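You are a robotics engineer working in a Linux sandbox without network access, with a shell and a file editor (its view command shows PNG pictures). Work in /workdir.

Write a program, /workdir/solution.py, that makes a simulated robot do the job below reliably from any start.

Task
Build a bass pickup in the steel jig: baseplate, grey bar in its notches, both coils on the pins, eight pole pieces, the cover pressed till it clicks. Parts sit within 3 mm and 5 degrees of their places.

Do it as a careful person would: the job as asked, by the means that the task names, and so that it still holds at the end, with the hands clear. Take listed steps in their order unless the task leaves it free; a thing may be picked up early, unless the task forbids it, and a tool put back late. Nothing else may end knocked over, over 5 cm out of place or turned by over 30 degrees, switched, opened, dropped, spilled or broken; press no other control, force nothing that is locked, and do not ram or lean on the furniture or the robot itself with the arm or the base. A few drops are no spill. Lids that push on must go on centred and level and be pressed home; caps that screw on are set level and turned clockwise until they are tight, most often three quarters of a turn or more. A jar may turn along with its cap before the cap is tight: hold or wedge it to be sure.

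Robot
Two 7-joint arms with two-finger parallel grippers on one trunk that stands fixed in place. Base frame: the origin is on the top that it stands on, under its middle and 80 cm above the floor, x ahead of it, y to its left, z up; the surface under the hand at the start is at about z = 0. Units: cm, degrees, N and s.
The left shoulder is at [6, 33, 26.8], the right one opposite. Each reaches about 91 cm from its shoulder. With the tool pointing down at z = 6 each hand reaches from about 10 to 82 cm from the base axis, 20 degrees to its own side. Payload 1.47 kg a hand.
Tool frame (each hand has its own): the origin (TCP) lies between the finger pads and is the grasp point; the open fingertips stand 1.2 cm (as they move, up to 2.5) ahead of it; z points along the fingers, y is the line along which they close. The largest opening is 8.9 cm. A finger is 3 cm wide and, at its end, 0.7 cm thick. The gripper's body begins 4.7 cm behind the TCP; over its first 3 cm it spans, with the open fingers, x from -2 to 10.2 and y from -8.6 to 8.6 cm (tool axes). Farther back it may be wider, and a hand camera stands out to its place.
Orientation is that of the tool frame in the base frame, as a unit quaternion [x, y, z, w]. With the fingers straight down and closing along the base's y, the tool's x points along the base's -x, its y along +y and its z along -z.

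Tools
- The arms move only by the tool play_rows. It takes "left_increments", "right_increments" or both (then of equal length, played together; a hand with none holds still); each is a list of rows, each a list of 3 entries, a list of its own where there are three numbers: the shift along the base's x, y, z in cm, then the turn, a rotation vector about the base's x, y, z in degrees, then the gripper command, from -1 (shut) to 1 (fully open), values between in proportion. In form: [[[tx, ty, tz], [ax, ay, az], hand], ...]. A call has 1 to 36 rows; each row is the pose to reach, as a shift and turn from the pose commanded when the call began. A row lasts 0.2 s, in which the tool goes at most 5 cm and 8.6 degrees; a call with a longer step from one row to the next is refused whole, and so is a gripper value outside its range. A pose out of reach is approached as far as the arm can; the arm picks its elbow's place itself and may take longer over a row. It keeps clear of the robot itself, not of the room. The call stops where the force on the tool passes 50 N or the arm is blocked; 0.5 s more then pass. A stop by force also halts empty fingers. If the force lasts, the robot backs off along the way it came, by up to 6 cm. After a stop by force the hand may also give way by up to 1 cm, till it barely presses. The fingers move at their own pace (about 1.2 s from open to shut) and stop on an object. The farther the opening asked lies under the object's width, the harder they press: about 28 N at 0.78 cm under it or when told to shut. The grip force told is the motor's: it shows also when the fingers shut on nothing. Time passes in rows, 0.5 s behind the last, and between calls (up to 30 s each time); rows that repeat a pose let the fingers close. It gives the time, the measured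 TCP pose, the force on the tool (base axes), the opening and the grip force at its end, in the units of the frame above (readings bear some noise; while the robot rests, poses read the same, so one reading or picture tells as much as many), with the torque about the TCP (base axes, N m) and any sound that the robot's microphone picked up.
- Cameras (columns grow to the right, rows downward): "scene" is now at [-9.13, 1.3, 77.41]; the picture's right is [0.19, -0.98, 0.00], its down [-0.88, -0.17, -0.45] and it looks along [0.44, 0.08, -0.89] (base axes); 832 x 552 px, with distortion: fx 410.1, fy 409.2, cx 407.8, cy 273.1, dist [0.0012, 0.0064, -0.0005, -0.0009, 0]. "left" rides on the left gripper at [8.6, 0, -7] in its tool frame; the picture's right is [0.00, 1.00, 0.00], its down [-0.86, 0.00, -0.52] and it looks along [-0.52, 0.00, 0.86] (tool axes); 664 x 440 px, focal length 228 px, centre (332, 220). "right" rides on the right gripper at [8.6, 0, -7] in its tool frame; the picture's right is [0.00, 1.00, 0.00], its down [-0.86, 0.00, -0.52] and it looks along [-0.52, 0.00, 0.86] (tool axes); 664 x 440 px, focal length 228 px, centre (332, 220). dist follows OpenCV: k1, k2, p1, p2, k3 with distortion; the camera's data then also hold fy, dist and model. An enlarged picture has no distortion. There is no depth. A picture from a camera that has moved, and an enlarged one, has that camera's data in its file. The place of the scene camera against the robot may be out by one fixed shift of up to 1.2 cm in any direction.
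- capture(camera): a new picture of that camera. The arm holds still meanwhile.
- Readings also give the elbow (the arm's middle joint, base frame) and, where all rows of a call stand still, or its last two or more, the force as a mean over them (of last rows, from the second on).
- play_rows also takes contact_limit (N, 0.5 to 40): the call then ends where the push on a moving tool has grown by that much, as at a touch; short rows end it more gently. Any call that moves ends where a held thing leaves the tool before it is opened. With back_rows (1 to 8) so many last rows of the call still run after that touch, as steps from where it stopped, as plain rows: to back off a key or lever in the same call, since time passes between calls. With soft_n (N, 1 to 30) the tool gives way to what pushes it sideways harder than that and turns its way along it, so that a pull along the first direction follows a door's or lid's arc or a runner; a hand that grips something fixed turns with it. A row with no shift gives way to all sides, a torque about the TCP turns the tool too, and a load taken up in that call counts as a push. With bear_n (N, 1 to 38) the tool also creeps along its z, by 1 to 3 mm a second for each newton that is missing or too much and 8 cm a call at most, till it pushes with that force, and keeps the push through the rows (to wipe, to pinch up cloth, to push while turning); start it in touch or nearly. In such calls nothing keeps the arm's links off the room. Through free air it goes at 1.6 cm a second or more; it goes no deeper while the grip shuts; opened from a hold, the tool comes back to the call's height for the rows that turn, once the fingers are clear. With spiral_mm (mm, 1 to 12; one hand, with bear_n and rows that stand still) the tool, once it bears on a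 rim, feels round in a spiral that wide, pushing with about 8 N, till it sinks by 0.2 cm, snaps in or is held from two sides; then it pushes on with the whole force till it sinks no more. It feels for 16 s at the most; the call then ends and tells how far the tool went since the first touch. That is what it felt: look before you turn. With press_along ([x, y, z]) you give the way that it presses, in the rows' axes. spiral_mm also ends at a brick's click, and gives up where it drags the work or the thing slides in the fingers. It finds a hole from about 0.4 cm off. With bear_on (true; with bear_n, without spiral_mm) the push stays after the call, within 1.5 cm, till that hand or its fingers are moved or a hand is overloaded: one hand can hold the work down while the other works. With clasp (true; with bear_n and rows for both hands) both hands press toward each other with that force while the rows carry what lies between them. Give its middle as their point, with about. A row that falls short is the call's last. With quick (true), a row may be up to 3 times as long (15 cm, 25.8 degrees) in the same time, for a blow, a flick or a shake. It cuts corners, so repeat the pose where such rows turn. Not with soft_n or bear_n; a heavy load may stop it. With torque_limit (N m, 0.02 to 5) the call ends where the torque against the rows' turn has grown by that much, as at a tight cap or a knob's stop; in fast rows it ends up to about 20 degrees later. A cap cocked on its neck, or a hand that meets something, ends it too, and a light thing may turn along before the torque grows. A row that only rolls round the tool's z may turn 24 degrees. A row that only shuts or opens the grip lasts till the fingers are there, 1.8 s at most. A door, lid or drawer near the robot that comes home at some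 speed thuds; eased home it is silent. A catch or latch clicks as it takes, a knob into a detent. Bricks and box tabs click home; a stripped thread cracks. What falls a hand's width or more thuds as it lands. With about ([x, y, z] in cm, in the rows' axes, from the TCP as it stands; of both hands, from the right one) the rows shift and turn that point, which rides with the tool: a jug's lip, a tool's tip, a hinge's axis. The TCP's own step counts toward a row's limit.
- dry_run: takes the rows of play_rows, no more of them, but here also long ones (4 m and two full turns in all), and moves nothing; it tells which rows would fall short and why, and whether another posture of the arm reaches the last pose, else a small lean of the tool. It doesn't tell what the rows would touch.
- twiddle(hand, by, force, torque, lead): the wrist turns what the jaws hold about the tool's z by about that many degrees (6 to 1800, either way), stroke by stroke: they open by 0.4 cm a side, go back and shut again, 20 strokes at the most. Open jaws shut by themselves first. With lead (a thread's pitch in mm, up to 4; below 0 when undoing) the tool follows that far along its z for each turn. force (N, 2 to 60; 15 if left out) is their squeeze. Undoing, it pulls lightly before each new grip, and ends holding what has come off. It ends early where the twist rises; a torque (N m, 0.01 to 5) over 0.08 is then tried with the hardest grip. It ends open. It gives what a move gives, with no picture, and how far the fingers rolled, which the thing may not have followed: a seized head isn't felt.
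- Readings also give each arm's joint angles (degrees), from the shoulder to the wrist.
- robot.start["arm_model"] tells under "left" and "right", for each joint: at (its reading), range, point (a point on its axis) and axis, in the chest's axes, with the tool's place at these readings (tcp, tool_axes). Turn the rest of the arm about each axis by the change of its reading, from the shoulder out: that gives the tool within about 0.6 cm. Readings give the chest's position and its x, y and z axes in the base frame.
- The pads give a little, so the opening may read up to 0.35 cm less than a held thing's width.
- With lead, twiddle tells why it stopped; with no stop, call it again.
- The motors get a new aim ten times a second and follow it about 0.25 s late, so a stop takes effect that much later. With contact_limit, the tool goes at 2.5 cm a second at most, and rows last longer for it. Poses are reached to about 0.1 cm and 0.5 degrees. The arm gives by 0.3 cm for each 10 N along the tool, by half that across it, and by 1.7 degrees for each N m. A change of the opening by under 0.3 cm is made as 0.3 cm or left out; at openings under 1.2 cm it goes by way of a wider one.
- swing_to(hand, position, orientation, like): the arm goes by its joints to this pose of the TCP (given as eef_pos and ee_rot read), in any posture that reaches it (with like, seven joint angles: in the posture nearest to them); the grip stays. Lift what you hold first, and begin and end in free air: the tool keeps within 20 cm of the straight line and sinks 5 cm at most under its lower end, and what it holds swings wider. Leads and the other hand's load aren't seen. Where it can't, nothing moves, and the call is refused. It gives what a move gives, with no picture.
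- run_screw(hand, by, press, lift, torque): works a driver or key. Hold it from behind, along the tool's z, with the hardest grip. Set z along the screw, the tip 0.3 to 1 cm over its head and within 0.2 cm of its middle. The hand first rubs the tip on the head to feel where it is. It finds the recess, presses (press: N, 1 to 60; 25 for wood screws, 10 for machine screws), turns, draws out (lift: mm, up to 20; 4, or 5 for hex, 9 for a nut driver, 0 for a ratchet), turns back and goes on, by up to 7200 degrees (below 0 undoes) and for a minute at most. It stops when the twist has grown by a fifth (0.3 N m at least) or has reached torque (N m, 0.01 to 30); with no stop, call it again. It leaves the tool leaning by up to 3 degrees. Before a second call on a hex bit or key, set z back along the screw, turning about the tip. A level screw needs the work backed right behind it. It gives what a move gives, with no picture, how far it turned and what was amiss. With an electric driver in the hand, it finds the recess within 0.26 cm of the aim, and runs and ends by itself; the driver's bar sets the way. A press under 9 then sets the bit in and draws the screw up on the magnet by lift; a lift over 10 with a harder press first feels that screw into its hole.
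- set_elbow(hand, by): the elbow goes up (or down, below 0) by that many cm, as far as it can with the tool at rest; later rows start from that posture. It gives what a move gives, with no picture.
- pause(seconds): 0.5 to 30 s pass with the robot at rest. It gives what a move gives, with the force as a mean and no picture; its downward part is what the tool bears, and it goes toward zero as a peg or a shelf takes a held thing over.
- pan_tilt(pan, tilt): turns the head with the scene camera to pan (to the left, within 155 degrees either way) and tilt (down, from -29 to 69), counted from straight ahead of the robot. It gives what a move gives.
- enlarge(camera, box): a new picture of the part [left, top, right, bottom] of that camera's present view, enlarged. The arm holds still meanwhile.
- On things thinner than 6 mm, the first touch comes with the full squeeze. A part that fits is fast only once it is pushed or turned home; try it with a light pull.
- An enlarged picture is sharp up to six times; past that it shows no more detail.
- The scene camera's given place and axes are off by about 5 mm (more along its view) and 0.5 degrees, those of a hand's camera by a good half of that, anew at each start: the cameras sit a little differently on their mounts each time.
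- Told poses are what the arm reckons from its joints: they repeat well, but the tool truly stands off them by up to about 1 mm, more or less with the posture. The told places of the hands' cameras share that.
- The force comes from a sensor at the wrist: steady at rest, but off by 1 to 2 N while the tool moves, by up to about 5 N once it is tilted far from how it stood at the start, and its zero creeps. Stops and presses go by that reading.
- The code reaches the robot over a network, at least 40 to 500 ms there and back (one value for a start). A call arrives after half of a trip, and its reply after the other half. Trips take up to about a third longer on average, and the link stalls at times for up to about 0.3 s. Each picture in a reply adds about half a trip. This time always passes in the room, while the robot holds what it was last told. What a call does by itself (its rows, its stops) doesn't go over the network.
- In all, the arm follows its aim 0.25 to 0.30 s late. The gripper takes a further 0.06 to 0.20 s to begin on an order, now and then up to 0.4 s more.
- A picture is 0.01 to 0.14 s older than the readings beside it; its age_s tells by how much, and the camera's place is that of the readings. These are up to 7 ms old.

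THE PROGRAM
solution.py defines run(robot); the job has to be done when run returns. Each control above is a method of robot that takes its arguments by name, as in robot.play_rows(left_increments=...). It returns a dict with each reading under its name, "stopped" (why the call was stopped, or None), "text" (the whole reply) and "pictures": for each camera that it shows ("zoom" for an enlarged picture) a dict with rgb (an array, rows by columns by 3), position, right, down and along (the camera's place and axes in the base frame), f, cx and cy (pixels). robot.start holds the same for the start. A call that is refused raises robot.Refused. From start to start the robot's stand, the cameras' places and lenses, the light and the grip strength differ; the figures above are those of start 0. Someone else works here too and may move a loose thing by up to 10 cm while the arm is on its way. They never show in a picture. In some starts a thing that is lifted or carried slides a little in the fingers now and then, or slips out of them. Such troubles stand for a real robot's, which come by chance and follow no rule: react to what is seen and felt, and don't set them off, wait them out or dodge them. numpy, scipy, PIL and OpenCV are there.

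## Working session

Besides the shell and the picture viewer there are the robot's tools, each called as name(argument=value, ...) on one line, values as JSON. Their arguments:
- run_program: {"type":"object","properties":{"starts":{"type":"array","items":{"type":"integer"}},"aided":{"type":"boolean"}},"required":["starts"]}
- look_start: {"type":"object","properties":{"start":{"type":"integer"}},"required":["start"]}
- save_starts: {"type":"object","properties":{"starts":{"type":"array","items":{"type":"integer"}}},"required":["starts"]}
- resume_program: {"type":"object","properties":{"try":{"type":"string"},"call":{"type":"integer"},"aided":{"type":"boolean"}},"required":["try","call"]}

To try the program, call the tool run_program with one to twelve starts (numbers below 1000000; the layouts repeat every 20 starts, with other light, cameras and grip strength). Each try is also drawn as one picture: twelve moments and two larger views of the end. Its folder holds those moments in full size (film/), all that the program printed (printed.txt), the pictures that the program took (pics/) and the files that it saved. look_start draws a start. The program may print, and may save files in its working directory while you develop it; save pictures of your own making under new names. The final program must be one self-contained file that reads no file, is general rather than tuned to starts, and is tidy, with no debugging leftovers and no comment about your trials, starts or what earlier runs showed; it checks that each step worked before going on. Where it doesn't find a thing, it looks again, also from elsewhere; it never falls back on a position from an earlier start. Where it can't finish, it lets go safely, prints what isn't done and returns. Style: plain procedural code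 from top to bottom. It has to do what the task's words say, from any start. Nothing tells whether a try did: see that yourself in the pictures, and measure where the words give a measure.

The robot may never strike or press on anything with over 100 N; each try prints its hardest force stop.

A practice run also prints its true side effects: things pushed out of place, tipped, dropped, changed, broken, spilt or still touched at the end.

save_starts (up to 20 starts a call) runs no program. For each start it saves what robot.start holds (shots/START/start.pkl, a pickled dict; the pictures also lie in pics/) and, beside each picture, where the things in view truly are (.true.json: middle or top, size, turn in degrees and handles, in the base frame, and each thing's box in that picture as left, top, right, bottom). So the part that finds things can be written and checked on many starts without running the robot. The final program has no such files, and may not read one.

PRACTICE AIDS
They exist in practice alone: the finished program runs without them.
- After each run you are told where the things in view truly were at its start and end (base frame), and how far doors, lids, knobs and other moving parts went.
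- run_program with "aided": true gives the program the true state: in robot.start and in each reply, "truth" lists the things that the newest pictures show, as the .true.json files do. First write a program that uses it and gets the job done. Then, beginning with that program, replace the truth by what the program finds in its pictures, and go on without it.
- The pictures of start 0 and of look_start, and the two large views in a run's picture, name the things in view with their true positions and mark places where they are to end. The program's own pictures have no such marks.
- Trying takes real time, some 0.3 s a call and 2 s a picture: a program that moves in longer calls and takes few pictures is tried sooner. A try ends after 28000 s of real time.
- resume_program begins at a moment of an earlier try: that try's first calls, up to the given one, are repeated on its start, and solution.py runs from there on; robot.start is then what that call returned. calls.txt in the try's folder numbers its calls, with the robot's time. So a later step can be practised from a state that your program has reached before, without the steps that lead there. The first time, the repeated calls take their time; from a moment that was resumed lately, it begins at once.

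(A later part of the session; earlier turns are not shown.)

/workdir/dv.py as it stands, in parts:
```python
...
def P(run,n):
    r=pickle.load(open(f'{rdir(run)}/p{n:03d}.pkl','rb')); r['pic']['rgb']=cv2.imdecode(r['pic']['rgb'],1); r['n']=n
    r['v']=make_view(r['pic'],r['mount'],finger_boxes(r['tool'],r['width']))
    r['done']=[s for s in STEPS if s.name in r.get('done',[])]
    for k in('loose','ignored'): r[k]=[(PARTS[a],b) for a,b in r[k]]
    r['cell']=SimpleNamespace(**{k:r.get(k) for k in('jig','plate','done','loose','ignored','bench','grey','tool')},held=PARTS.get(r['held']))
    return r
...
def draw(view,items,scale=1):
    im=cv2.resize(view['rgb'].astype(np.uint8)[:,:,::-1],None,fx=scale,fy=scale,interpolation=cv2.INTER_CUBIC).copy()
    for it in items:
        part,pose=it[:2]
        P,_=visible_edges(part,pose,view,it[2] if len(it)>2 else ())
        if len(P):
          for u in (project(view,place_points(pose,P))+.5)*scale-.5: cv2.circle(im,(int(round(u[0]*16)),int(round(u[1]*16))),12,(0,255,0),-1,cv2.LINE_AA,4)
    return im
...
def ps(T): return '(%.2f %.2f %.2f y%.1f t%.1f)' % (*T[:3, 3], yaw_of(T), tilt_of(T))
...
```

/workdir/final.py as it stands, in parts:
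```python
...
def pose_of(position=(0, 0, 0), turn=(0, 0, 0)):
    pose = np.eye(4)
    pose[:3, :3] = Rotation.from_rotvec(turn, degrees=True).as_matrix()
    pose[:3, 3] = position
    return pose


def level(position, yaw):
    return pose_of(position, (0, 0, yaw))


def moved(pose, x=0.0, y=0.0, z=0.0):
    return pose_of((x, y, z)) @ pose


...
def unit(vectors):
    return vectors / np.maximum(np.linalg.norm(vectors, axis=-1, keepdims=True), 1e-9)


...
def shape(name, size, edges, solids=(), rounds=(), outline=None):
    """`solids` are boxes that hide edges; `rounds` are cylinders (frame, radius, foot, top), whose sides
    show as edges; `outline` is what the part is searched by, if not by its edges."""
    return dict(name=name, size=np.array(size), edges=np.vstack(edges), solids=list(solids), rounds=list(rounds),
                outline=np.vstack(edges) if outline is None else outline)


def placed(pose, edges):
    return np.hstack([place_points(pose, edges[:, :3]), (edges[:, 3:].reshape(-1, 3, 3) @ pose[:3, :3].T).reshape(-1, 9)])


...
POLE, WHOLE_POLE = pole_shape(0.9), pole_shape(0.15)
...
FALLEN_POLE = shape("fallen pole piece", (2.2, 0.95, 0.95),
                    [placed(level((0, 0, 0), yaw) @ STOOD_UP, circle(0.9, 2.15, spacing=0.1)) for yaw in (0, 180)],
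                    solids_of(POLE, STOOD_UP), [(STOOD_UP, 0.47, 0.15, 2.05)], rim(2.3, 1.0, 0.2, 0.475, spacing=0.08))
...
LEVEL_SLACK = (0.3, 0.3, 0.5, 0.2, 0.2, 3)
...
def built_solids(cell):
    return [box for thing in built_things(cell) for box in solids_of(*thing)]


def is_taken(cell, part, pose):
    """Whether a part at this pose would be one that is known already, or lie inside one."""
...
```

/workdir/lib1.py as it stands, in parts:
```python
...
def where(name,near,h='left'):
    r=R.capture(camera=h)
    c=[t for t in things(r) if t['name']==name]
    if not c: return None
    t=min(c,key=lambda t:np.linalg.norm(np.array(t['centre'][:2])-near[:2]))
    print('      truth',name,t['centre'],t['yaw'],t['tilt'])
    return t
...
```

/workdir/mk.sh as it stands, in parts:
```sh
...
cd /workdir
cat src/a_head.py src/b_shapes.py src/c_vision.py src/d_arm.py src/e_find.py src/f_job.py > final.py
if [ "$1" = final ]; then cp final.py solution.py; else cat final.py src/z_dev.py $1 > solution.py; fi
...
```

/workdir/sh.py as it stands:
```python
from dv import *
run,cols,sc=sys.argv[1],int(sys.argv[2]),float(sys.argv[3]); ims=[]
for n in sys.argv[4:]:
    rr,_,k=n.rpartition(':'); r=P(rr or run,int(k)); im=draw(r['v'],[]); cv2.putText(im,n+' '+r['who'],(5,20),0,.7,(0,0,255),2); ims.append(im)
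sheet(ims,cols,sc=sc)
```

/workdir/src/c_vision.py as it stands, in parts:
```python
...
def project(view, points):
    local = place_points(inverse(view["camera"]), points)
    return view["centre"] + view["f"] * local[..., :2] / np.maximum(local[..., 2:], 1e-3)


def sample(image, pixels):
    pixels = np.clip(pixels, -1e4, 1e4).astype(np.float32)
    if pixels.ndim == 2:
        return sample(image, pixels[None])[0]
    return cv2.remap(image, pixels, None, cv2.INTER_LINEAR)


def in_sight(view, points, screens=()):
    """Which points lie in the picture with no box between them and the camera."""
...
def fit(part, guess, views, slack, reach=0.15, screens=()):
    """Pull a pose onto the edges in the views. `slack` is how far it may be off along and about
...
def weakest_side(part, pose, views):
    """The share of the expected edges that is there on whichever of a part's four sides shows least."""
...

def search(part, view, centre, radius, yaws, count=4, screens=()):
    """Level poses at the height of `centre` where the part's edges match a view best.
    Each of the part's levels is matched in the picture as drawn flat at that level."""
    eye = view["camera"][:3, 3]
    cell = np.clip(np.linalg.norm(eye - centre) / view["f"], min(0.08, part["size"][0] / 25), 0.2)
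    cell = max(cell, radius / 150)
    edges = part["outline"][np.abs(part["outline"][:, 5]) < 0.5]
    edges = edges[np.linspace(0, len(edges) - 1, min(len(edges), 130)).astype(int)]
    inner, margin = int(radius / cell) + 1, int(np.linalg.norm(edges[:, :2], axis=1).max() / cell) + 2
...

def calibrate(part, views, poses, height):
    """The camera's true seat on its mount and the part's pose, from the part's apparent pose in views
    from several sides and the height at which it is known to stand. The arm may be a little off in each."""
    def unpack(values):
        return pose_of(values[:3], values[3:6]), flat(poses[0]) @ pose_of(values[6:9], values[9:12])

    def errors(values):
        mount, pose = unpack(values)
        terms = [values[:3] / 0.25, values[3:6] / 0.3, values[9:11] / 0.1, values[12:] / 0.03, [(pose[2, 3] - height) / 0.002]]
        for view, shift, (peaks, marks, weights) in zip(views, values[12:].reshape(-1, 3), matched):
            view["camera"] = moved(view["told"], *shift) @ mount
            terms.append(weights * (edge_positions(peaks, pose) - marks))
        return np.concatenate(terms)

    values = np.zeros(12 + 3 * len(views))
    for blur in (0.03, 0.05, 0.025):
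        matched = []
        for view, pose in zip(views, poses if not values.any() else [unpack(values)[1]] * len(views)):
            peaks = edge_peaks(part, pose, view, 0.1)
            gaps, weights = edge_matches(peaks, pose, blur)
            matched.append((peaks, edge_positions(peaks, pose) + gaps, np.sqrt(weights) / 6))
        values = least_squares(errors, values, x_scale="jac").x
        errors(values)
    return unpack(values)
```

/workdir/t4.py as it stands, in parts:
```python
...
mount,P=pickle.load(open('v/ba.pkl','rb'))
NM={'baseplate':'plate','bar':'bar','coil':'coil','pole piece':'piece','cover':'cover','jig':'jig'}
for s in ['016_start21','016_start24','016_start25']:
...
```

```bash
cd /workdir/runs && grep -v -E '  pole |travel<(survey|inspect)|inspect<build|truth' 022_start0/log.txt | cut -c1-175 | awk '$1>276 && $1<404' | head -90; grep truth 022_start0/log.txt | awk 'NR%3==1' | sed "s/'piece', //g" | cut -c1-260
```

```text
279    . carry<put_in  (27.01 5.42 10.74 y90.2 t0.5) w 1.79 F [0.0, -0.1, 0.0]   [31, -13, 22, 152, 7, 41, -42]
279 DROPPED pole piece 6 7 (27.01 5.42 10.74 y-89.8 t0.5)
280    . set_fingers<let_go  (27.01 5.49 10.74 y90.2 t0.5) w 2.72 F [-0.1, -0.1, -0.4]   [31, -13, 22, 152, 7, 41, -42]
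281    . let_go<build  (26.97 5.48 11.77 y90.2 t0.5) w 2.72 F [-0.4, 0.3, -0.6]   [32, -15, 22, 151, 7, 43, -42]
287 PIC 5 survey<choose_part
289 PIC 6 survey<choose_part
291 PIC 7 survey<choose_part
291   found fallen pole piece 0.70 (26.37 5.92 5.75 y147.9 t0.0) ok
291 CHOSE fallen pole piece (26.37 5.92 5.75 y147.9 t0.0)
314    . travel<pick  (26.36 5.93 13.23 y148.0 t0.5) w 1.82 F [0.4, 0.4, -0.4]   [24, -19, 29, 151, 13, 47, 11]
314 PIC 8 look_at<pick
314   best look_at<pick fallen pole piece 0.87 (26.36 5.95 5.75 y147.3 t0.0) d [-0.01  0.03  0.  ] [-0.  -0.  -0.6]
316    . travel<pick  (27.61 5.11 10.26 y147.1 t2.8) w 1.82 F [-0.1, 0.4, -0.1]   [22, -10, 31, 148, 9, 43, 12]
318    . pick<build  (27.55 5.22 8.56 y147.1 t2.6) w 1.82 F [0.0, -0.2, 0.5] 8 force on the tool changed   [21, -7, 31, 150, 7, 39, 14]
319    . pick<build  (27.52 5.23 8.64 y147.1 t2.6) w 1.82 F [0.1, 0.0, -0.3]   [21, -7, 31, 150, 7, 40, 13]
319 PIC 9 look_at<pick
319   best look_at<pick fallen pole piece 0.91 (26.33 5.96 5.75 y146.8 t0.0) d [-0.03  0.   -0.  ] [-0.  -0.  -0.5]
321    . travel<pick  (27.53 5.23 10.18 y147.6 t3.2) w 1.34 F [-0.2, 0.0, -0.1]   [22, -10, 30, 148, 9, 43, 12]
323    . pick<build  (27.52 5.18 8.58 y147.1 t3.4) w 1.34 F [-0.4, 0.2, 0.4] 8 force on the tool changed   [21, -6, 31, 149, 7, 40, 14]
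324    . pick<build  (27.52 5.18 8.66 y147.1 t3.5) w 1.34 F [0.1, 0.4, 0.0]   [21, -7, 31, 149, 7, 40, 14]
324 PIC 10 look_at<pick
324   best look_at<pick fallen pole piece 0.89 (26.37 5.96 5.75 y147.1 t0.0) d [0.   0.01 0.  ] [-0.  -0.  -0.2]
326    . travel<pick  (27.57 5.19 10.22 y147.7 t2.8) w 1.34 F [0.1, 0.3, -0.1]   [22, -10, 31, 148, 9, 43, 13]
328    . pick<build  (27.51 5.16 8.56 y147.1 t2.9) w 1.34 F [-0.2, 0.7, 0.4] 8 force on the tool changed   [21, -7, 31, 149, 7, 40, 14]
329    . pick<build  (27.52 5.18 8.66 y147.1 t2.9) w 1.34 F [-0.1, 0.3, -0.3]   [21, -7, 31, 149, 7, 40, 14]
329 PIC 11 look_at<pick
329   best look_at<pick fallen pole piece 0.87 (26.35 5.98 5.75 y147.0 t0.0) d [-0.01  0.02 -0.  ] [-0.  -0.  -0.3]
331    . travel<pick  (27.56 5.22 10.22 y147.1 t2.9) w 1.34 F [0.2, 0.0, -0.5]   [22, -10, 31, 149, 9, 43, 12]
333    . pick<build  (27.60 5.21 8.59 y147.6 t3.1) w 1.34 F [0.3, 0.0, 0.8] 8 force on the tool changed   [21, -7, 31, 149, 8, 40, 13]
334    . pick<build  (27.46 5.21 8.65 y147.6 t3.2) w 1.34 F [-0.1, 0.2, 0.2]   [21, -7, 31, 150, 8, 40, 13]
334 PIC 12 look_at<pick
334   best look_at<pick fallen pole piece 0.86 (26.38 5.98 5.75 y147.0 t0.0) d [ 0.02  0.03 -0.  ] [-0.  -0.  -0.3]
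336    . set_fingers<let_go  (27.49 5.20 8.69 y147.6 t3.2) w 2.24 F [0.2, 0.0, -0.2]   [21, -7, 31, 149, 8, 40, 13]
337    . let_go<build  (27.49 5.17 11.53 y147.6 t2.9) w 2.24 F [0.1, -0.3, -0.8]   [22, -12, 30, 148, 10, 46, 12]
344 PIC 15 survey<choose_part
346 PIC 16 survey<choose_part
348 PIC 17 survey<choose_part
348 CHOSE pole piece (24.88 -8.23 1.60 y90.0 t0.0)
370    . travel<pick  (24.81 -8.31 10.30 y90.0 t0.1) w 1.89 F [-0.3, 0.5, 0.1]   [35, 9, 31, 130, -7, 42, -19]
370 PIC 18 look_at<pick
370   best look_at<pick pole piece 0.98 (24.97 -8.35 1.60 y90.0 t0.0) d [ 0.08 -0.12 -0.  ] [-0.  0. -0.]
372    . travel<pick  (25.00 -8.35 7.30 y90.0 t0.1) w 1.89 F [-0.2, 0.3, -1.0]   [36, 13, 30, 131, -11, 38, -17]
374    . pick<build  (25.01 -8.36 5.43 y90.0 t0.1) w 1.89 F [0.0, 0.2, -0.3]   [37, 16, 28, 131, -13, 35, -15]
374 PIC 19 look_at<pick
374   best look_at<pick pole piece 0.98 (24.98 -8.30 1.60 y90.0 t0.0) d [0.02 0.05 0.  ] [ 0.  0. -0.]
376    . set_fingers<pick  (25.00 -8.34 5.43 y90.0 t0.6) w 0.96 F [0.0, -0.1, -0.2]   [36, 16, 28, 132, -13, 35, -15]
378    . carry<carry  (25.01 -8.29 10.92 y90.0 t0.2) w 0.96 F [-0.1, -0.1, -0.1]   [34, 8, 31, 130, -6, 43, -21]
380    . carry<carry  (27.03 5.36 10.83 y89.8 t0.5) w 0.96 F [-0.1, 0.1, -0.3]   [29, -13, 24, 152, 9, 41, -44]
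380 PIC 20 measure_grip<put_in
380   best measure_grip<put_in pole piece 0.84 (27.02 5.30 7.08 y89.8 t1.6) d [ 0.01 -0.1   0.08] [-0.7  1.2  0. ]
382    . lower_into<lower_into  (26.97 5.40 10.40 y89.7 t2.0) w 0.96 F [0.1, 0.1, 0.9] 5 force on the tool changed   [29, -14, 25, 153, 8, 38, -43]
384    . lower_into<lower_into  (26.94 5.50 10.42 y89.8 t1.2) w 0.96 F [0.3, -0.2, 2.1] 8 force on the tool changed   [29, -13, 25, 153, 7, 39, -43]
384 LOWER pole piece 2 False off [0.01 0.01 2.78] 
385    . carry<carry  (26.89 5.67 10.71 y89.8 t0.8) w 0.96 F [-0.3, 0.4, -0.4]   [29, -14, 25, 152, 7, 41, -43]
387    . carry<carry  (26.88 5.45 10.80 y89.7 t1.7) w 0.96 F [-0.1, -0.1, -0.4]   [29, -14, 25, 153, 7, 40, -42]
387 PIC 21 measure_grip<put_in
387   best measure_grip<put_in pole piece 0.86 (27.00 5.42 7.06 y89.7 t0.3) d [ 0.   -0.01  0.01] [0.1 0.2 0. ]
389    . lower_into<lower_into  (27.00 5.43 10.42 y89.8 t1.4) w 0.96 F [0.2, -0.2, 0.6] 5 force on the tool changed   [29, -14, 25, 153, 8, 39, -43]
391    . lower_into<lower_into  (27.07 5.26 10.30 y89.7 t1.8) w 0.96 F [0.6, -0.4, 0.9] 8 force on the tool changed   [29, -13, 25, 153, 7, 38, -42]
391 LOWER pole piece 2 False off [ 0.18 -0.26  2.67] 
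392    . carry<carry  (27.07 5.26 10.30 y89.7 t1.8) w 0.96 F [0.6, -0.4, 0.8]   [29, -13, 25, 153, 7, 38, -42]
396    . carry<carry  (31.71 20.98 8.41 y179.8 t0.7) w 0.96 F [0.0, 0.2, -0.6]   [6, -23, 23, 165, 14, 37, 15]
400    . set_aside<put_in  (31.74 20.98 5.46 y-179.7 t0.6) w 0.96 F [0.2, 0.0, -0.1] 17 force on the tool changed  [5, -16, 24, 166, 13, 29, 16]
401    . set_fingers<let_go  (31.74 20.98 5.45 y-179.7 t0.6) w 1.79 F [0.0, 0.0, -0.4]   [5, -16, 24, 166, 13, 29, 16]
402    . let_go<set_aside  (31.66 21.04 11.63 y-179.7 t0.8) w 1.79 F [-0.3, 0.2, -0.3]   [6, -30, 20, 163, 14, 45, 15]
287   truth [(26.3, 6.0, 6.1, -123.0), (20.8, -8.4, 2.7, -90.0), (20.8, -12.6, 2.7, -90.0), (20.8, -16.8, 2.7, -90.0), (29.5, 5.5, 4.9, -91.0), (25.0, -8.4, 2.7, -90.0), (25.0, -12.6, 2.7, -90.0), (25.0, -16.8, 2.7, -90.0)]
344   truth [(26.3, 6.0, 6.1, -123.0), (20.8, -8.4, 2.7, -90.0), (20.8, -12.6, 2.7, -90.0), (20.8, -16.8, 2.7, -90.0), (29.5, 5.5, 4.9, -91.0), (25.0, -8.4, 2.7, -90.0), (25.0, -12.6, 2.7, -90.0), (25.0, -16.8, 2.7, -90.0)]
406   truth [(26.3, 6.6, 6.1, 54.0), (20.7, -8.3, 2.7, -90.0), (20.7, -12.5, 2.7, -90.0), (20.7, -16.7, 2.7, -90.0), (29.5, 5.5, 4.9, -91.0), (31.8, 20.9, 2.7, 0.0), (24.9, -12.5, 2.7, -90.0), (24.9, -16.7, 2.7, -90.0)]
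453   truth [(26.3, 6.6, 6.1, 54.0), (20.7, -8.3, 2.7, -90.0), (20.7, -12.5, 2.7, -90.0), (20.7, -16.7, 2.7, -90.0), (29.5, 5.5, 4.9, -91.0), (30.3, 16.3, 3.5, -29.0), (24.9, -12.5, 2.7, -90.0), (24.9, -16.7, 2.7, -90.0)]
503   truth [(26.3, 6.4, 6.1, 54.0), (20.7, -8.4, 2.7, -90.0), (20.7, -12.6, 2.7, -90.0), (20.7, -16.8, 2.7, -90.0), (29.5, 5.4, 4.9, -90.0), (30.3, 16.2, 3.5, -29.0), (24.9, -12.6, 2.7, -90.0), (24.9, -16.8, 2.7, -90.0)]
547   truth [(26.3, 6.4, 6.1, 54.0), (20.7, -8.4, 2.7, -90.0), (20.7, -12.6, 2.7, -90.0), (20.7, -16.8, 2.7, -90.0), (29.5, 5.4, 4.9, -90.0), (29.3, 12.3, 6.8, -28.0), (24.9, -12.6, 2.7, -90.0), (24.9, -16.8, 2.7, -90.0)]
626   truth [(26.5, 8.8, 6.2, -112.0), (20.7, -8.4, 2.7, -90.0), (20.7, -12.6, 2.7, -90.0), (20.7, -16.8, 2.7, -90.0), (29.6, 5.5, 4.9, -90.0), (32.4, 20.9, 2.0, 90.0), (24.9, -12.6, 2.7, -90.0), (24.9, -16.8, 2.7, -90.0)]
660   truth [(26.5, 8.8, 6.2, -112.0), (20.7, -8.4, 2.7, -90.0), (20.7, -12.6, 2.7, -90.0), (20.7, -16.8, 2.7, -90.0), (29.6, 5.5, 4.9, -90.0), (32.4, 20.9, 2.0, 90.0), (24.9, -12.6, 2.7, -90.0), (24.9, -16.8, 2.7, -90.0)]
695   truth [(26.5, 8.8, 6.2, -112.0), (20.7, -8.4, 2.7, -90.0), (20.7, -12.6, 2.7, -90.0), (20.7, -16.8, 2.7, -90.0), (29.6, 5.5, 4.9, -90.0), (25.8, 19.2, 2.1, -90.0), (24.9, -12.6, 2.7, -90.0), (24.9, -16.8, 2.7, -90.0)]
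```

```bash
cd /workdir && grep -v -E '  pole |travel<|inspect<build|truth|carry<|let_go' runs/022_start0/log.txt | cut -c1-135 | awk '$1>442' | head -90; python sh.py 022_start0 3 0.85 5 8 9 $(grep 'PIC.*look_at' runs/022_start0/log.txt | awk '$1>450{print $3}' | awk 'NR%2==1' | head -6)
```

```text
444 DROPPED pole piece 3 13 (29.73 14.38 10.87 y-37.4 t0.2)
453 PIC 29 survey<choose_part
454 PIC 30 survey<choose_part
456 PIC 31 survey<choose_part
456   found pole piece 0.82 (30.28 16.31 2.38 y90.0 t0.0) ok
456 CHOSE pole piece (30.28 16.31 2.38 y90.0 t0.0)
478 PIC 32 look_at<pick
478   best look_at<pick pole piece 0.99 (30.33 16.34 2.38 y90.0 t0.0) d [0.06 0.02 0.  ] [-0.  0. -0.]
482    . pick<build  (30.38 16.28 6.33 y90.2 t0.4) w 1.82 F [0.2, 0.1, 0.4] 8 force on the tool changed   [29, -14, 6, 164, 2, 31, -57]
483    . pick<build  (30.37 16.27 6.41 y90.2 t0.4) w 1.82 F [0.1, 0.5, -0.4]   [29, -15, 6, 164, 2, 31, -57]
483 PIC 33 look_at<pick
483   best look_at<pick pole piece 0.95 (30.32 16.41 2.38 y90.0 t0.0) d [-0.01  0.07  0.  ] [ 0.  0. -0.]
488    . pick<build  (30.39 16.34 6.32 y89.8 t0.3) w 1.44 F [-0.1, -0.2, 0.3] 8 force on the tool changed   [30, -15, 6, 164, 3, 30, -5
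488    . pick<build  (30.36 16.33 6.42 y89.8 t0.2) w 1.44 F [-0.4, 0.1, -0.3]   [30, -15, 6, 164, 3, 31, -58]
488 PIC 34 look_at<pick
488   best look_at<pick pole piece 0.95 (30.32 16.38 2.38 y90.0 t0.0) d [-0.01  0.04  0.  ] [ 0.  0. -0.]
491    . pick<build  (30.20 14.50 7.99 y90.3 t0.3) w 1.44 F [-0.6, 4.2, 1.6] 2 force on the tool changed   [31, -16, 7, 161, 3, 35, -55
492    . pick<build  (30.23 14.48 8.01 y90.2 t0.3) w 1.44 F [-0.8, 3.1, -0.3]   [31, -16, 7, 161, 3, 35, -55]
492 PIC 35 look_at<pick
492   best look_at<pick pole piece 0.95 (30.31 16.29 2.38 y90.0 t0.0) d [-0.02 -0.05  0.  ] [ 0.  0. -0.]
496    . pick<build  (30.39 18.31 6.17 y89.7 t0.3) w 1.44 F [0.0, -0.4, -0.5]   [28, -16, 3, 166, 2, 31, -61]
496 PIC 36 look_at<pick
496   best look_at<pick pole piece 0.95 (30.32 16.31 2.38 y90.0 t0.0) d [-0.01 -0.02  0.  ] [ 0. -0. -0.]
498    . set_fingers<pick  (30.40 18.29 6.17 y89.7 t0.3) w 0.0 F [0.0, 0.0, -0.6]   [28, -16, 3, 166, 2, 31, -61]
503 PIC 37 survey<choose_part
505 PIC 38 survey<choose_part
506 PIC 39 survey<choose_part
506   found pole piece 0.83 (29.91 5.04 5.33 y90.0 t0.0) ok
506   found pole piece 0.70 (30.33 16.18 2.52 y90.0 t0.0) ok
506 CHOSE pole piece (30.33 16.18 2.52 y90.0 t0.0)
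528 PIC 40 look_at<pick
528   best look_at<pick pole piece 0.96 (30.31 16.18 2.52 y90.0 t0.0) d [-0.02  0.01 -0.  ] [-0.  0. -0.]
533    . pick<build  (30.33 16.17 6.29 y90.1 t0.2) w 1.79 F [-0.1, 0.4, -0.3] 8 force on the tool changed   [29, -14, 6, 164, 4, 30, -5
534    . pick<build  (30.34 16.17 6.30 y90.1 t0.2) w 1.79 F [0.1, 0.4, -0.4]   [29, -14, 6, 164, 4, 30, -58]
534 PIC 41 look_at<pick
534   best look_at<pick pole piece 0.93 (30.32 16.21 2.51 y90.0 t0.0) d [ 0.01  0.02 -0.  ] [ 0. -0.  0.]
536    . set_fingers<pick  (30.35 16.10 6.40 y90.1 t0.2) w 0.96 F [-0.1, 0.4, -0.2]   [29, -15, 6, 164, 4, 31, -58]
539 DROPPED pole piece 2 7 (28.07 8.98 10.94 y-90.3 t0.1)
547 PIC 44 survey<choose_part
549 PIC 45 survey<choose_part
550 PIC 46 survey<choose_part
550   found pole piece 0.80 (29.29 12.31 5.76 y90.0 t0.0) ok
550 CHOSE pole piece (29.29 12.31 5.76 y90.0 t0.0)
573 PIC 47 look_at<pick
573   best look_at<pick pole piece 0.97 (29.30 12.32 5.76 y90.0 t0.0) d [0.01 0.01 0.  ] [-0. -0.  0.]
576    . pick<build  (29.33 12.27 9.54 y89.9 t0.2) w 1.82 F [-0.1, -0.2, -0.3]   [32, -17, 10, 159, 5, 38, -52]
576 PIC 48 look_at<pick
576   best look_at<pick pole piece 0.96 (29.32 12.35 5.76 y90.0 t0.0) d [0.02 0.04 0.  ] [-0.  0. -0.]
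579    . set_fingers<pick  (29.33 12.29 9.53 y89.9 t0.1) w 0.96 F [-0.3, -0.2, -0.2]   [32, -18, 10, 159, 5, 38, -52]
582 PIC 49 measure_grip<put_in
582   best measure_grip<put_in pole piece 0.88 (26.95 5.25 7.18 y89.9 t0.8) d [ 0.01 -0.11  0.05] [-0.3  0.7  0. ]
584    . lower_into<lower_into  (26.98 5.29 10.45 y90.4 t1.1) w 0.96 F [-0.2, -0.2, 0.5] 6 force on the tool changed   [35, -12, 18, 15
586    . lower_into<lower_into  (27.01 5.35 10.42 y90.3 t0.5) w 0.96 F [-0.1, -0.2, 1.8] 8 force on the tool changed   [35, -12, 18, 15
586 LOWER pole piece 2 False off [ 0.07 -0.04  2.8 ] 
588 PIC 50 measure_grip<put_in
588   best measure_grip<put_in pole piece 0.86 (26.99 5.29 7.17 y90.3 t0.2) d [ 0.01 -0.09  0.1 ] [-0. -0.  0.]
591    . lower_into<lower_into  (26.92 5.52 9.59 y89.9 t1.0) w 0.96 F [-0.2, 0.1, -0.4]   [35, -11, 18, 153, 4, 37, -40]
594    . lower_into<lower_into  (26.96 5.39 9.09 y90.4 t0.5) w 0.96 F [0.2, 0.4, 0.4] 11 force on the tool changed  [35, -10, 18, 153, 
611    . lower_into<lower_into  (26.78 5.28 9.10 y90.6 t1.1) w 0.96 F [3.8, -0.8, 7.8]   [35, -10, 19, 153, 4, 36, -39]
611 LOWER pole piece 2 False off [-0.11 -0.2   1.58] SPIRAL from [ 0.03 -0.08  1.57]
619    . set_aside<put_in  (31.80 20.93 4.93 y179.9 t0.4) w 0.93 F [-0.1, -0.1, -0.4]   [10, -14, 17, 166, 9, 27, 19]
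626 PIC 51 survey<choose_part
628 PIC 52 survey<choose_part
630 PIC 53 survey<choose_part
630 CHOSE pole piece (31.75 20.92 1.60 y179.9 t0.0)
654 PIC 54 look_at<pick
654   best look_at<pick pole piece 0.57 (32.50 20.94 1.60 y179.9 t0.0) d [ 0.75  0.02 -0.  ] [-0.  0.  0.]
660 PIC 55 survey<choose_part
662 PIC 56 survey<choose_part
664 PIC 57 survey<choose_part
664   found fallen pole piece 0.76 (32.38 20.70 1.60 y-0.3 t0.0) ok
664 CHOSE fallen pole piece (32.38 20.70 1.60 y-0.3 t0.0)
689 PIC 58 look_at<pick
689   best look_at<pick fallen pole piece 0.23 (32.94 19.68 1.60 y171.4 t0.0) d [ 0.56 -1.02 -0.  ] [-0.  -0.  -8.3]
695 PIC 59 survey<choose_part
697 PIC 60 survey<choose_part
699 PIC 61 survey<choose_part
699 CHOSE pole piece (29.91 5.04 5.33 y90.0 t0.0)
722 PIC 62 look_at<pick
722   best look_at<pick pole piece 0.80 (29.66 4.55 5.33 y90.0 t0.0) d [-0.25 -0.5   0.  ] [-0. -0.  0.]
726    . pick<build  (29.68 4.62 9.12 y90.2 t0.2) w 1.82 F [-0.1, -0.1, -0.8]   [48, -5, 2, 148, 0, 37, -40]
726 PIC 63 look_at<pick
726   best look_at<pick pole piece 0.72 (29.67 4.04 5.33 y90.0 t0.0) d [ 0.01 -0.5   0.  ] [ 0.  0. -0.]
732 REAL {'play': 317, 'enla': 45, 'playC': 61} cpu 179
```

View /workdir/v/a.png

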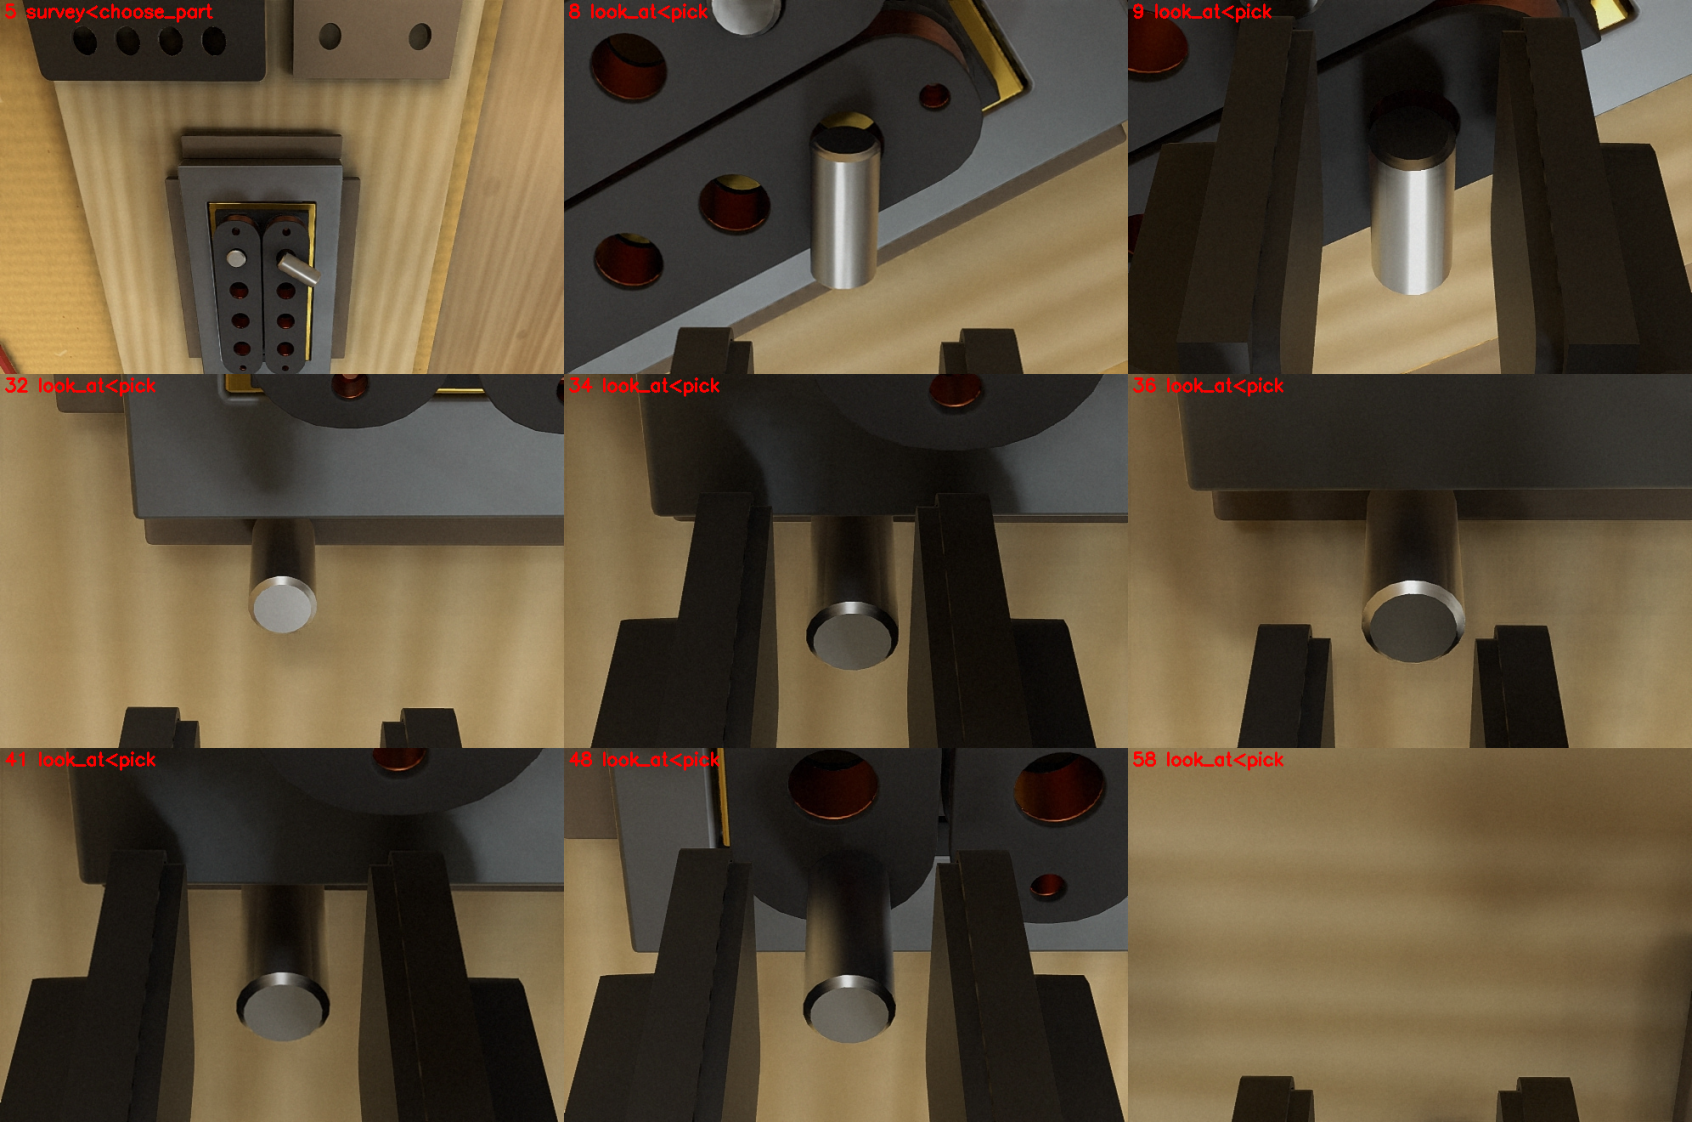

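```bash
cd /workdir && python - <<'E'
s=open('src/c_vision.py').read()
old=s[s.index('def search(part'):s.index('def calibrate')]
new='''def edge_maps(view, ground, grain):
    """How clearly a view shows an edge at each point of the level grids in `ground`, for twelve directions."""
    shrink = max(0.5, 0.4 * grain * view["f"] / np.linalg.norm(view["camera"][:3, 3] - ground.mean((0, 1, 2))))
    image = cv2.GaussianBlur(20 * np.sqrt(view["rgb"] + 8), (0, 0), shrink)
    maps = np.zeros((12, *ground.shape[:3]), np.uint8)
    for layer, points in enumerate(ground):
        drawn = sample(image, project(view, points))
        right, ahead = (cv2.Scharr(drawn, -1, *d, scale=1 / 32) for d in ((1, 0), (0, 1)))
        xx, xy, yy = (np.einsum("ijk,ijk->ij", *pair) for pair in ((right, right), (right, ahead), (ahead, ahead)))
        strength, direction = np.sqrt(xx + yy), 0.5 * np.arctan2(2 * xy, xx - yy)
        strength = 60 * strength / (strength + np.float32(3 * view["faint"]))
        seen = in_sight(view, points[::4, ::4]).astype(np.uint8)
        seen = cv2.resize(seen, strength.shape, interpolation=cv2.INTER_NEAREST) > 0
        for kind in range(12):
            answer = strength * np.square(np.square(np.square(np.cos(direction - np.float32(kind * np.pi / 12)))))
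            maps[kind, layer] = np.where(seen, cv2.GaussianBlur(cv2.dilate(answer, np.ones((2, 2))), (3, 3), 0), 9)
    return maps


def search(part, views, centre, radius, turns, rise=0.0, count=4):
    """The poses where a part's outline matches the views best: within `radius` of `centre`,
    up to `rise` above it, and turned as one of `turns`."""
    eye = np.mean([view["camera"][:3, 3] for view in views], axis=0)
    grain = np.clip(np.linalg.norm(eye - centre) / views[0]["f"], min(0.08, part["size"][0] / 25), 0.2)
    grain = max(grain, radius / 120, 0.15 * (len(turns) > 200))
    spacing = grain * np.array([1, 1, 2])
    outlines = []
    for turn in turns:
        edges = placed(turn, part["outline"])
        sight = unit(eye - centre - edges[:, :3])
        edges = edges[(np.maximum((sight * edges[:, 6:9]).sum(1), (sight * edges[:, 9:]).sum(1)) > 0) & (np.abs(edges[:, 5]) < 0.7)]
        outlines.append(edges[np.linspace(0, len(edges) - 1, min(len(edges), 90)).astype(int)])
    points = np.vstack(outlines)[:, :3]
    low, high = points.min(0), points.max(0)
    low = high - np.ceil((high - low) / spacing) * spacing
    size = (np.array([2 * radius, 2 * radius, rise]) / spacing).astype(int) + 1
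    first = np.subtract(centre, (radius, radius, 0))
    extent = size + np.round((high - low) / spacing).astype(int)
    extent[:2] = extent[:2].max()
    ground = first + low + spacing * np.stack(np.indices(extent[::-1])[::-1], axis=-1)
    maps = sum(edge_maps(view, ground, grain) for view in views)
    best, which = np.zeros(size[::-1], np.float32), np.zeros(size[::-1], int)
    for n, edges in enumerate(outlines):
        kinds = np.round(np.degrees(np.arctan2(edges[:, 4], edges[:, 3])) / 15 + 6).astype(int) % 12
        total = np.zeros(size[::-1], np.uint16)
        for (i, j, k), kind in zip(np.round((edges[:, :3] - low) / spacing).astype(int), kinds):
            total += maps[kind, k:k + size[2], j:j + size[1], i:i + size[0]]
        score = total / np.float32(len(edges))
        which[score > best] = n
        best = np.maximum(best, score)
    poses, near = [], int(min(radius / 3, 0.7) / grain) + 1
    for _ in range(count):
        k, j, i = np.unravel_index(best.argmax(), best.shape)
        poses.append(moved(turns[which[k, j, i]], *(first + spacing * (i - 0.5, j - 0.5, k))))
        best[max(0, k - near):k + near + 1, max(0, j - near):j + near + 1, max(0, i - near):i + near + 1] = 0
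    return poses


def turned(yaws, tilts=((0, 0),)):
    """Poses at the origin for all these yaws and tilts (about the part's length and width)."""
    return [level((0, 0, 0), yaw) @ pose_of(turn=(*tilt, 0)) for yaw in yaws for tilt in tilts]


'''
open('src/c_vision.py','w').write(s.replace(old,new))
E
cat > t15.py <<'E'
from dv import *
def show(tag,part,views,cell,centre,radius,turns,rise,count,slack,reach,thr=.5,model=None):
    t=time.time(); G=search(part,views,centre,radius,turns,rise,count); t1=time.time()-t
    out=[]
    for k,g in enumerate(G):
        p,s=fit(model or part,g,views,slack,reach,built_solids(cell))
        if s>thr: out.append('#%d %.2f/%.2f %s%s'%(k,s,weakest_side(model or part,p,views),ps(p),'T' if is_taken(cell,part,p) else ''))
    print(tag,part['name'],'%.1f+%.1fs'%(t1,time.time()-t-t1),'\n    '+'\n    '.join(out))
def load(run,n,k=3):
    rs=[P(run,n+i) for i in range(k)]; c=rs[0]['cell']; c.loose=[]; c.ignored=[]
    return [r['v'] for r in rs],c,rs[0]['pose']
if __name__=='__main__':
  for n in (5,15,29,44,51,55,59):
    V,c,p=load('022_start0',n); ce=(*p[:2,3],c.bench-1.6)
    show(n,FALLEN_POLE,V,c,ce,11,turned(range(0,180,10)),6,8,LEVEL_SLACK,.2,.45)
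    show(n,WHOLE_POLE,V,c,ce,11,turned([90]),6,16,LEVEL_SLACK,.2,.62)
E
python t15.py
```

```text
5 fallen pole piece 3.0+0.4s 
    #0 0.70/0.53 (26.38 5.90 5.79 y147.9 t0.0)
    #1 0.54/0.03 (31.40 0.59 2.15 y0.5 t0.0)
    #2 0.72/0.10 (26.52 3.59 3.41 y0.0 t0.0)T
    #3 0.51/0.03 (30.71 0.26 4.51 y0.1 t0.0)
    #4 0.49/0.05 (25.19 0.63 2.05 y-0.4 t0.0)
    #5 0.55/0.10 (26.45 0.27 4.46 y-0.2 t0.0)
    #6 0.56/0.06 (28.05 0.26 4.47 y-0.1 t0.0)
5 pole piece 2.5+0.9s 
    #0 0.83/0.39 (29.53 5.48 3.85 y90.0 t0.0)T
    #1 0.76/0.35 (26.98 7.39 3.74 y90.0 t0.0)T
    #2 0.80/0.34 (27.00 11.19 3.71 y90.0 t0.0)T
    #3 0.82/0.36 (26.99 9.30 3.72 y90.0 t0.0)T
    #4 0.77/0.37 (29.52 9.24 3.74 y90.0 t0.0)T
    #5 0.80/0.36 (29.53 11.15 3.72 y90.0 t0.0)T
    #6 0.74/0.32 (29.51 7.37 3.73 y90.0 t0.0)T
15 fallen pole piece 2.5+0.4s 
    #0 0.67/0.51 (26.38 5.93 5.70 y148.1 t0.0)
    #1 0.60/0.03 (31.37 0.63 2.07 y0.4 t0.0)
    #2 0.71/0.05 (26.49 3.57 3.38 y0.1 t0.0)T
    #3 0.66/0.10 (30.02 3.57 3.42 y-0.4 t0.0)T
    #4 0.68/0.08 (25.22 0.67 1.95 y-0.9 t0.0)
    #5 0.56/0.11 (27.23 3.13 5.15 y-0.2 t0.0)
    #6 0.55/0.03 (31.06 0.32 4.38 y0.7 t0.0)
    #7 0.58/0.17 (29.66 3.13 5.06 y0.0 t0.0)
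15 pole piece 2.2+0.8s 
    #0 0.95/0.51 (29.54 5.45 3.85 y90.0 t0.0)T
    #1 0.93/0.40 (29.55 11.09 3.68 y90.0 t0.0)T
    #2 0.90/0.41 (27.01 9.26 3.70 y90.0 t0.0)T
    #4 0.91/0.38 (27.01 11.15 3.69 y90.0 t0.0)T
    #5 0.87/0.41 (26.99 7.37 3.70 y90.0 t0.0)T
    #6 0.89/0.42 (29.55 9.18 3.74 y90.0 t0.0)T
    #7 0.65/0.52 (30.18 -3.93 1.95 y90.0 t0.0)
    #8 0.84/0.36 (29.53 7.30 3.72 y90.0 t0.0)T
    #9 0.63/0.50 (32.08 -3.94 1.97 y90.0 t0.0)
29 fallen pole piece 2.3+0.4s 
    #0 0.69/0.57 (26.30 6.57 5.62 y142.0 t0.0)
    #3 0.67/0.00 (30.67 4.36 3.41 y90.2 t0.0)T
    #4 0.50/0.17 (25.42 7.05 3.94 y148.2 t0.0)
    #5 0.76/0.10 (26.42 3.61 3.12 y0.0 t0.0)T
    #7 0.85/0.06 (30.68 12.56 2.87 y90.3 t0.0)T
29 pole piece 2.1+0.8s 
    #0 0.87/0.61 (29.50 5.51 3.79 y90.0 t0.0)T
    #1 0.78/0.70 (30.27 16.32 2.38 y90.0 t0.0)
    #2 0.71/0.53 (29.51 7.37 3.76 y90.0 t0.0)T
    #3 0.77/0.52 (29.52 9.25 3.75 y90.0 t0.0)T
    #4 0.78/0.43 (29.51 11.18 3.68 y90.0 t0.0)T
    #5 0.72/0.41 (26.96 9.34 3.73 y90.0 t0.0)T
    #6 0.78/0.41 (26.95 11.24 3.71 y90.0 t0.0)T
    #7 0.65/0.33 (26.97 7.45 3.77 y90.0 t0.0)T
44 fallen pole piece 2.4+0.4s 
    #0 0.66/0.52 (26.36 6.38 5.84 y146.7 t0.0)
    #1 0.51/0.04 (31.35 0.34 1.63 y0.1 t0.0)
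    #3 0.52/0.05 (31.13 0.61 4.07 y0.4 t0.0)
    #7 0.52/0.12 (25.28 8.61 5.36 y89.9 t0.0)
44 pole piece 2.2+0.7s 
    #0 0.81/0.50 (29.50 5.34 3.88 y90.0 t0.0)T
    #1 0.78/0.35 (26.93 11.04 3.77 y90.0 t0.0)T
    #2 0.70/0.37 (29.48 7.22 3.80 y90.0 t0.0)T
    #3 0.75/0.36 (29.48 9.09 3.80 y90.0 t0.0)T
    #4 0.74/0.35 (26.93 9.11 3.80 y90.0 t0.0)T
    #5 0.77/0.72 (29.30 12.29 5.79 y90.0 t0.1)
    #6 0.64/0.22 (26.95 7.28 3.79 y90.0 t0.0)T
    #7 0.76/0.32 (29.46 10.97 3.78 y90.0 t0.0)T
51 fallen pole piece 2.4+0.4s 
    #0 0.68/0.50 (32.38 20.69 1.65 y0.0 t0.0)
    #2 0.58/0.29 (32.41 20.99 0.86 y-0.2 t0.0)
    #4 0.54/0.13 (26.22 15.78 3.28 y0.1 t0.0)
    #5 0.49/0.19 (32.68 19.92 3.81 y0.5 t0.0)
    #6 0.67/0.05 (30.66 12.38 3.44 y90.7 t0.0)T
    #7 0.61/0.04 (33.05 13.21 2.02 y90.1 t0.0)
51 pole piece 2.2+0.7s 
    
55 fallen pole piece 2.3+0.4s 
    #0 0.73/0.53 (32.41 20.67 1.66 y-0.3 t0.0)
    #2 0.62/0.37 (32.38 20.91 1.03 y-0.1 t0.0)
    #3 0.54/0.29 (32.71 20.00 3.61 y-0.2 t0.0)
    #4 0.49/0.13 (27.73 15.42 5.64 y0.4 t0.0)
    #5 0.68/0.03 (30.67 12.37 3.44 y90.5 t0.0)T
    #6 0.51/0.12 (26.31 15.74 3.39 y0.2 t0.0)
    #7 0.58/0.03 (31.37 15.93 2.10 y0.0 t0.0)
55 pole piece 2.1+0.7s 
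    #0 0.63/0.32 (29.61 11.25 3.88 y90.0 t0.0)T
59 fallen pole piece 2.4+0.4s 
    #0 0.57/0.29 (25.80 18.93 1.67 y0.3 t0.0)
    #1 0.46/0.08 (25.35 15.94 2.04 y-0.1 t0.0)
    #2 0.47/0.26 (25.29 19.58 0.17 y-0.3 t0.0)
    #3 0.66/0.05 (30.67 12.38 3.51 y90.8 t0.0)T
    #4 0.58/0.03 (33.05 13.21 2.06 y89.3 t0.0)
    #5 0.51/0.15 (27.74 15.44 5.49 y-0.2 t0.0)
59 pole piece 2.3+0.6s 
    
```

```bash
cd /workdir && cat > t16.py <<'E'
from t15 import *
rows=[]
for n,g in ((5,level((26.38,5.9,5.75),148)),(55,level((32.4,20.85,1.6),0)),(59,level((25.8,19.15,1.6),0))):
    V,c,p=load('022_start0',n); row=[]
    for v in V:
        u=(project(v,g[:3,3]+(0,0,.5))+.5)*5
        for it in ([],[(FALLEN_POLE,g)]):
            im=draw(v,it,5); row.append(im[int(u[1])-130:int(u[1])+130,int(u[0])-140:int(u[0])+140])
    rows.append(np.hstack(row))
cv2.imwrite('v/a.png',np.vstack(rows))
E
python t16.py
```

```text
(no output)
```

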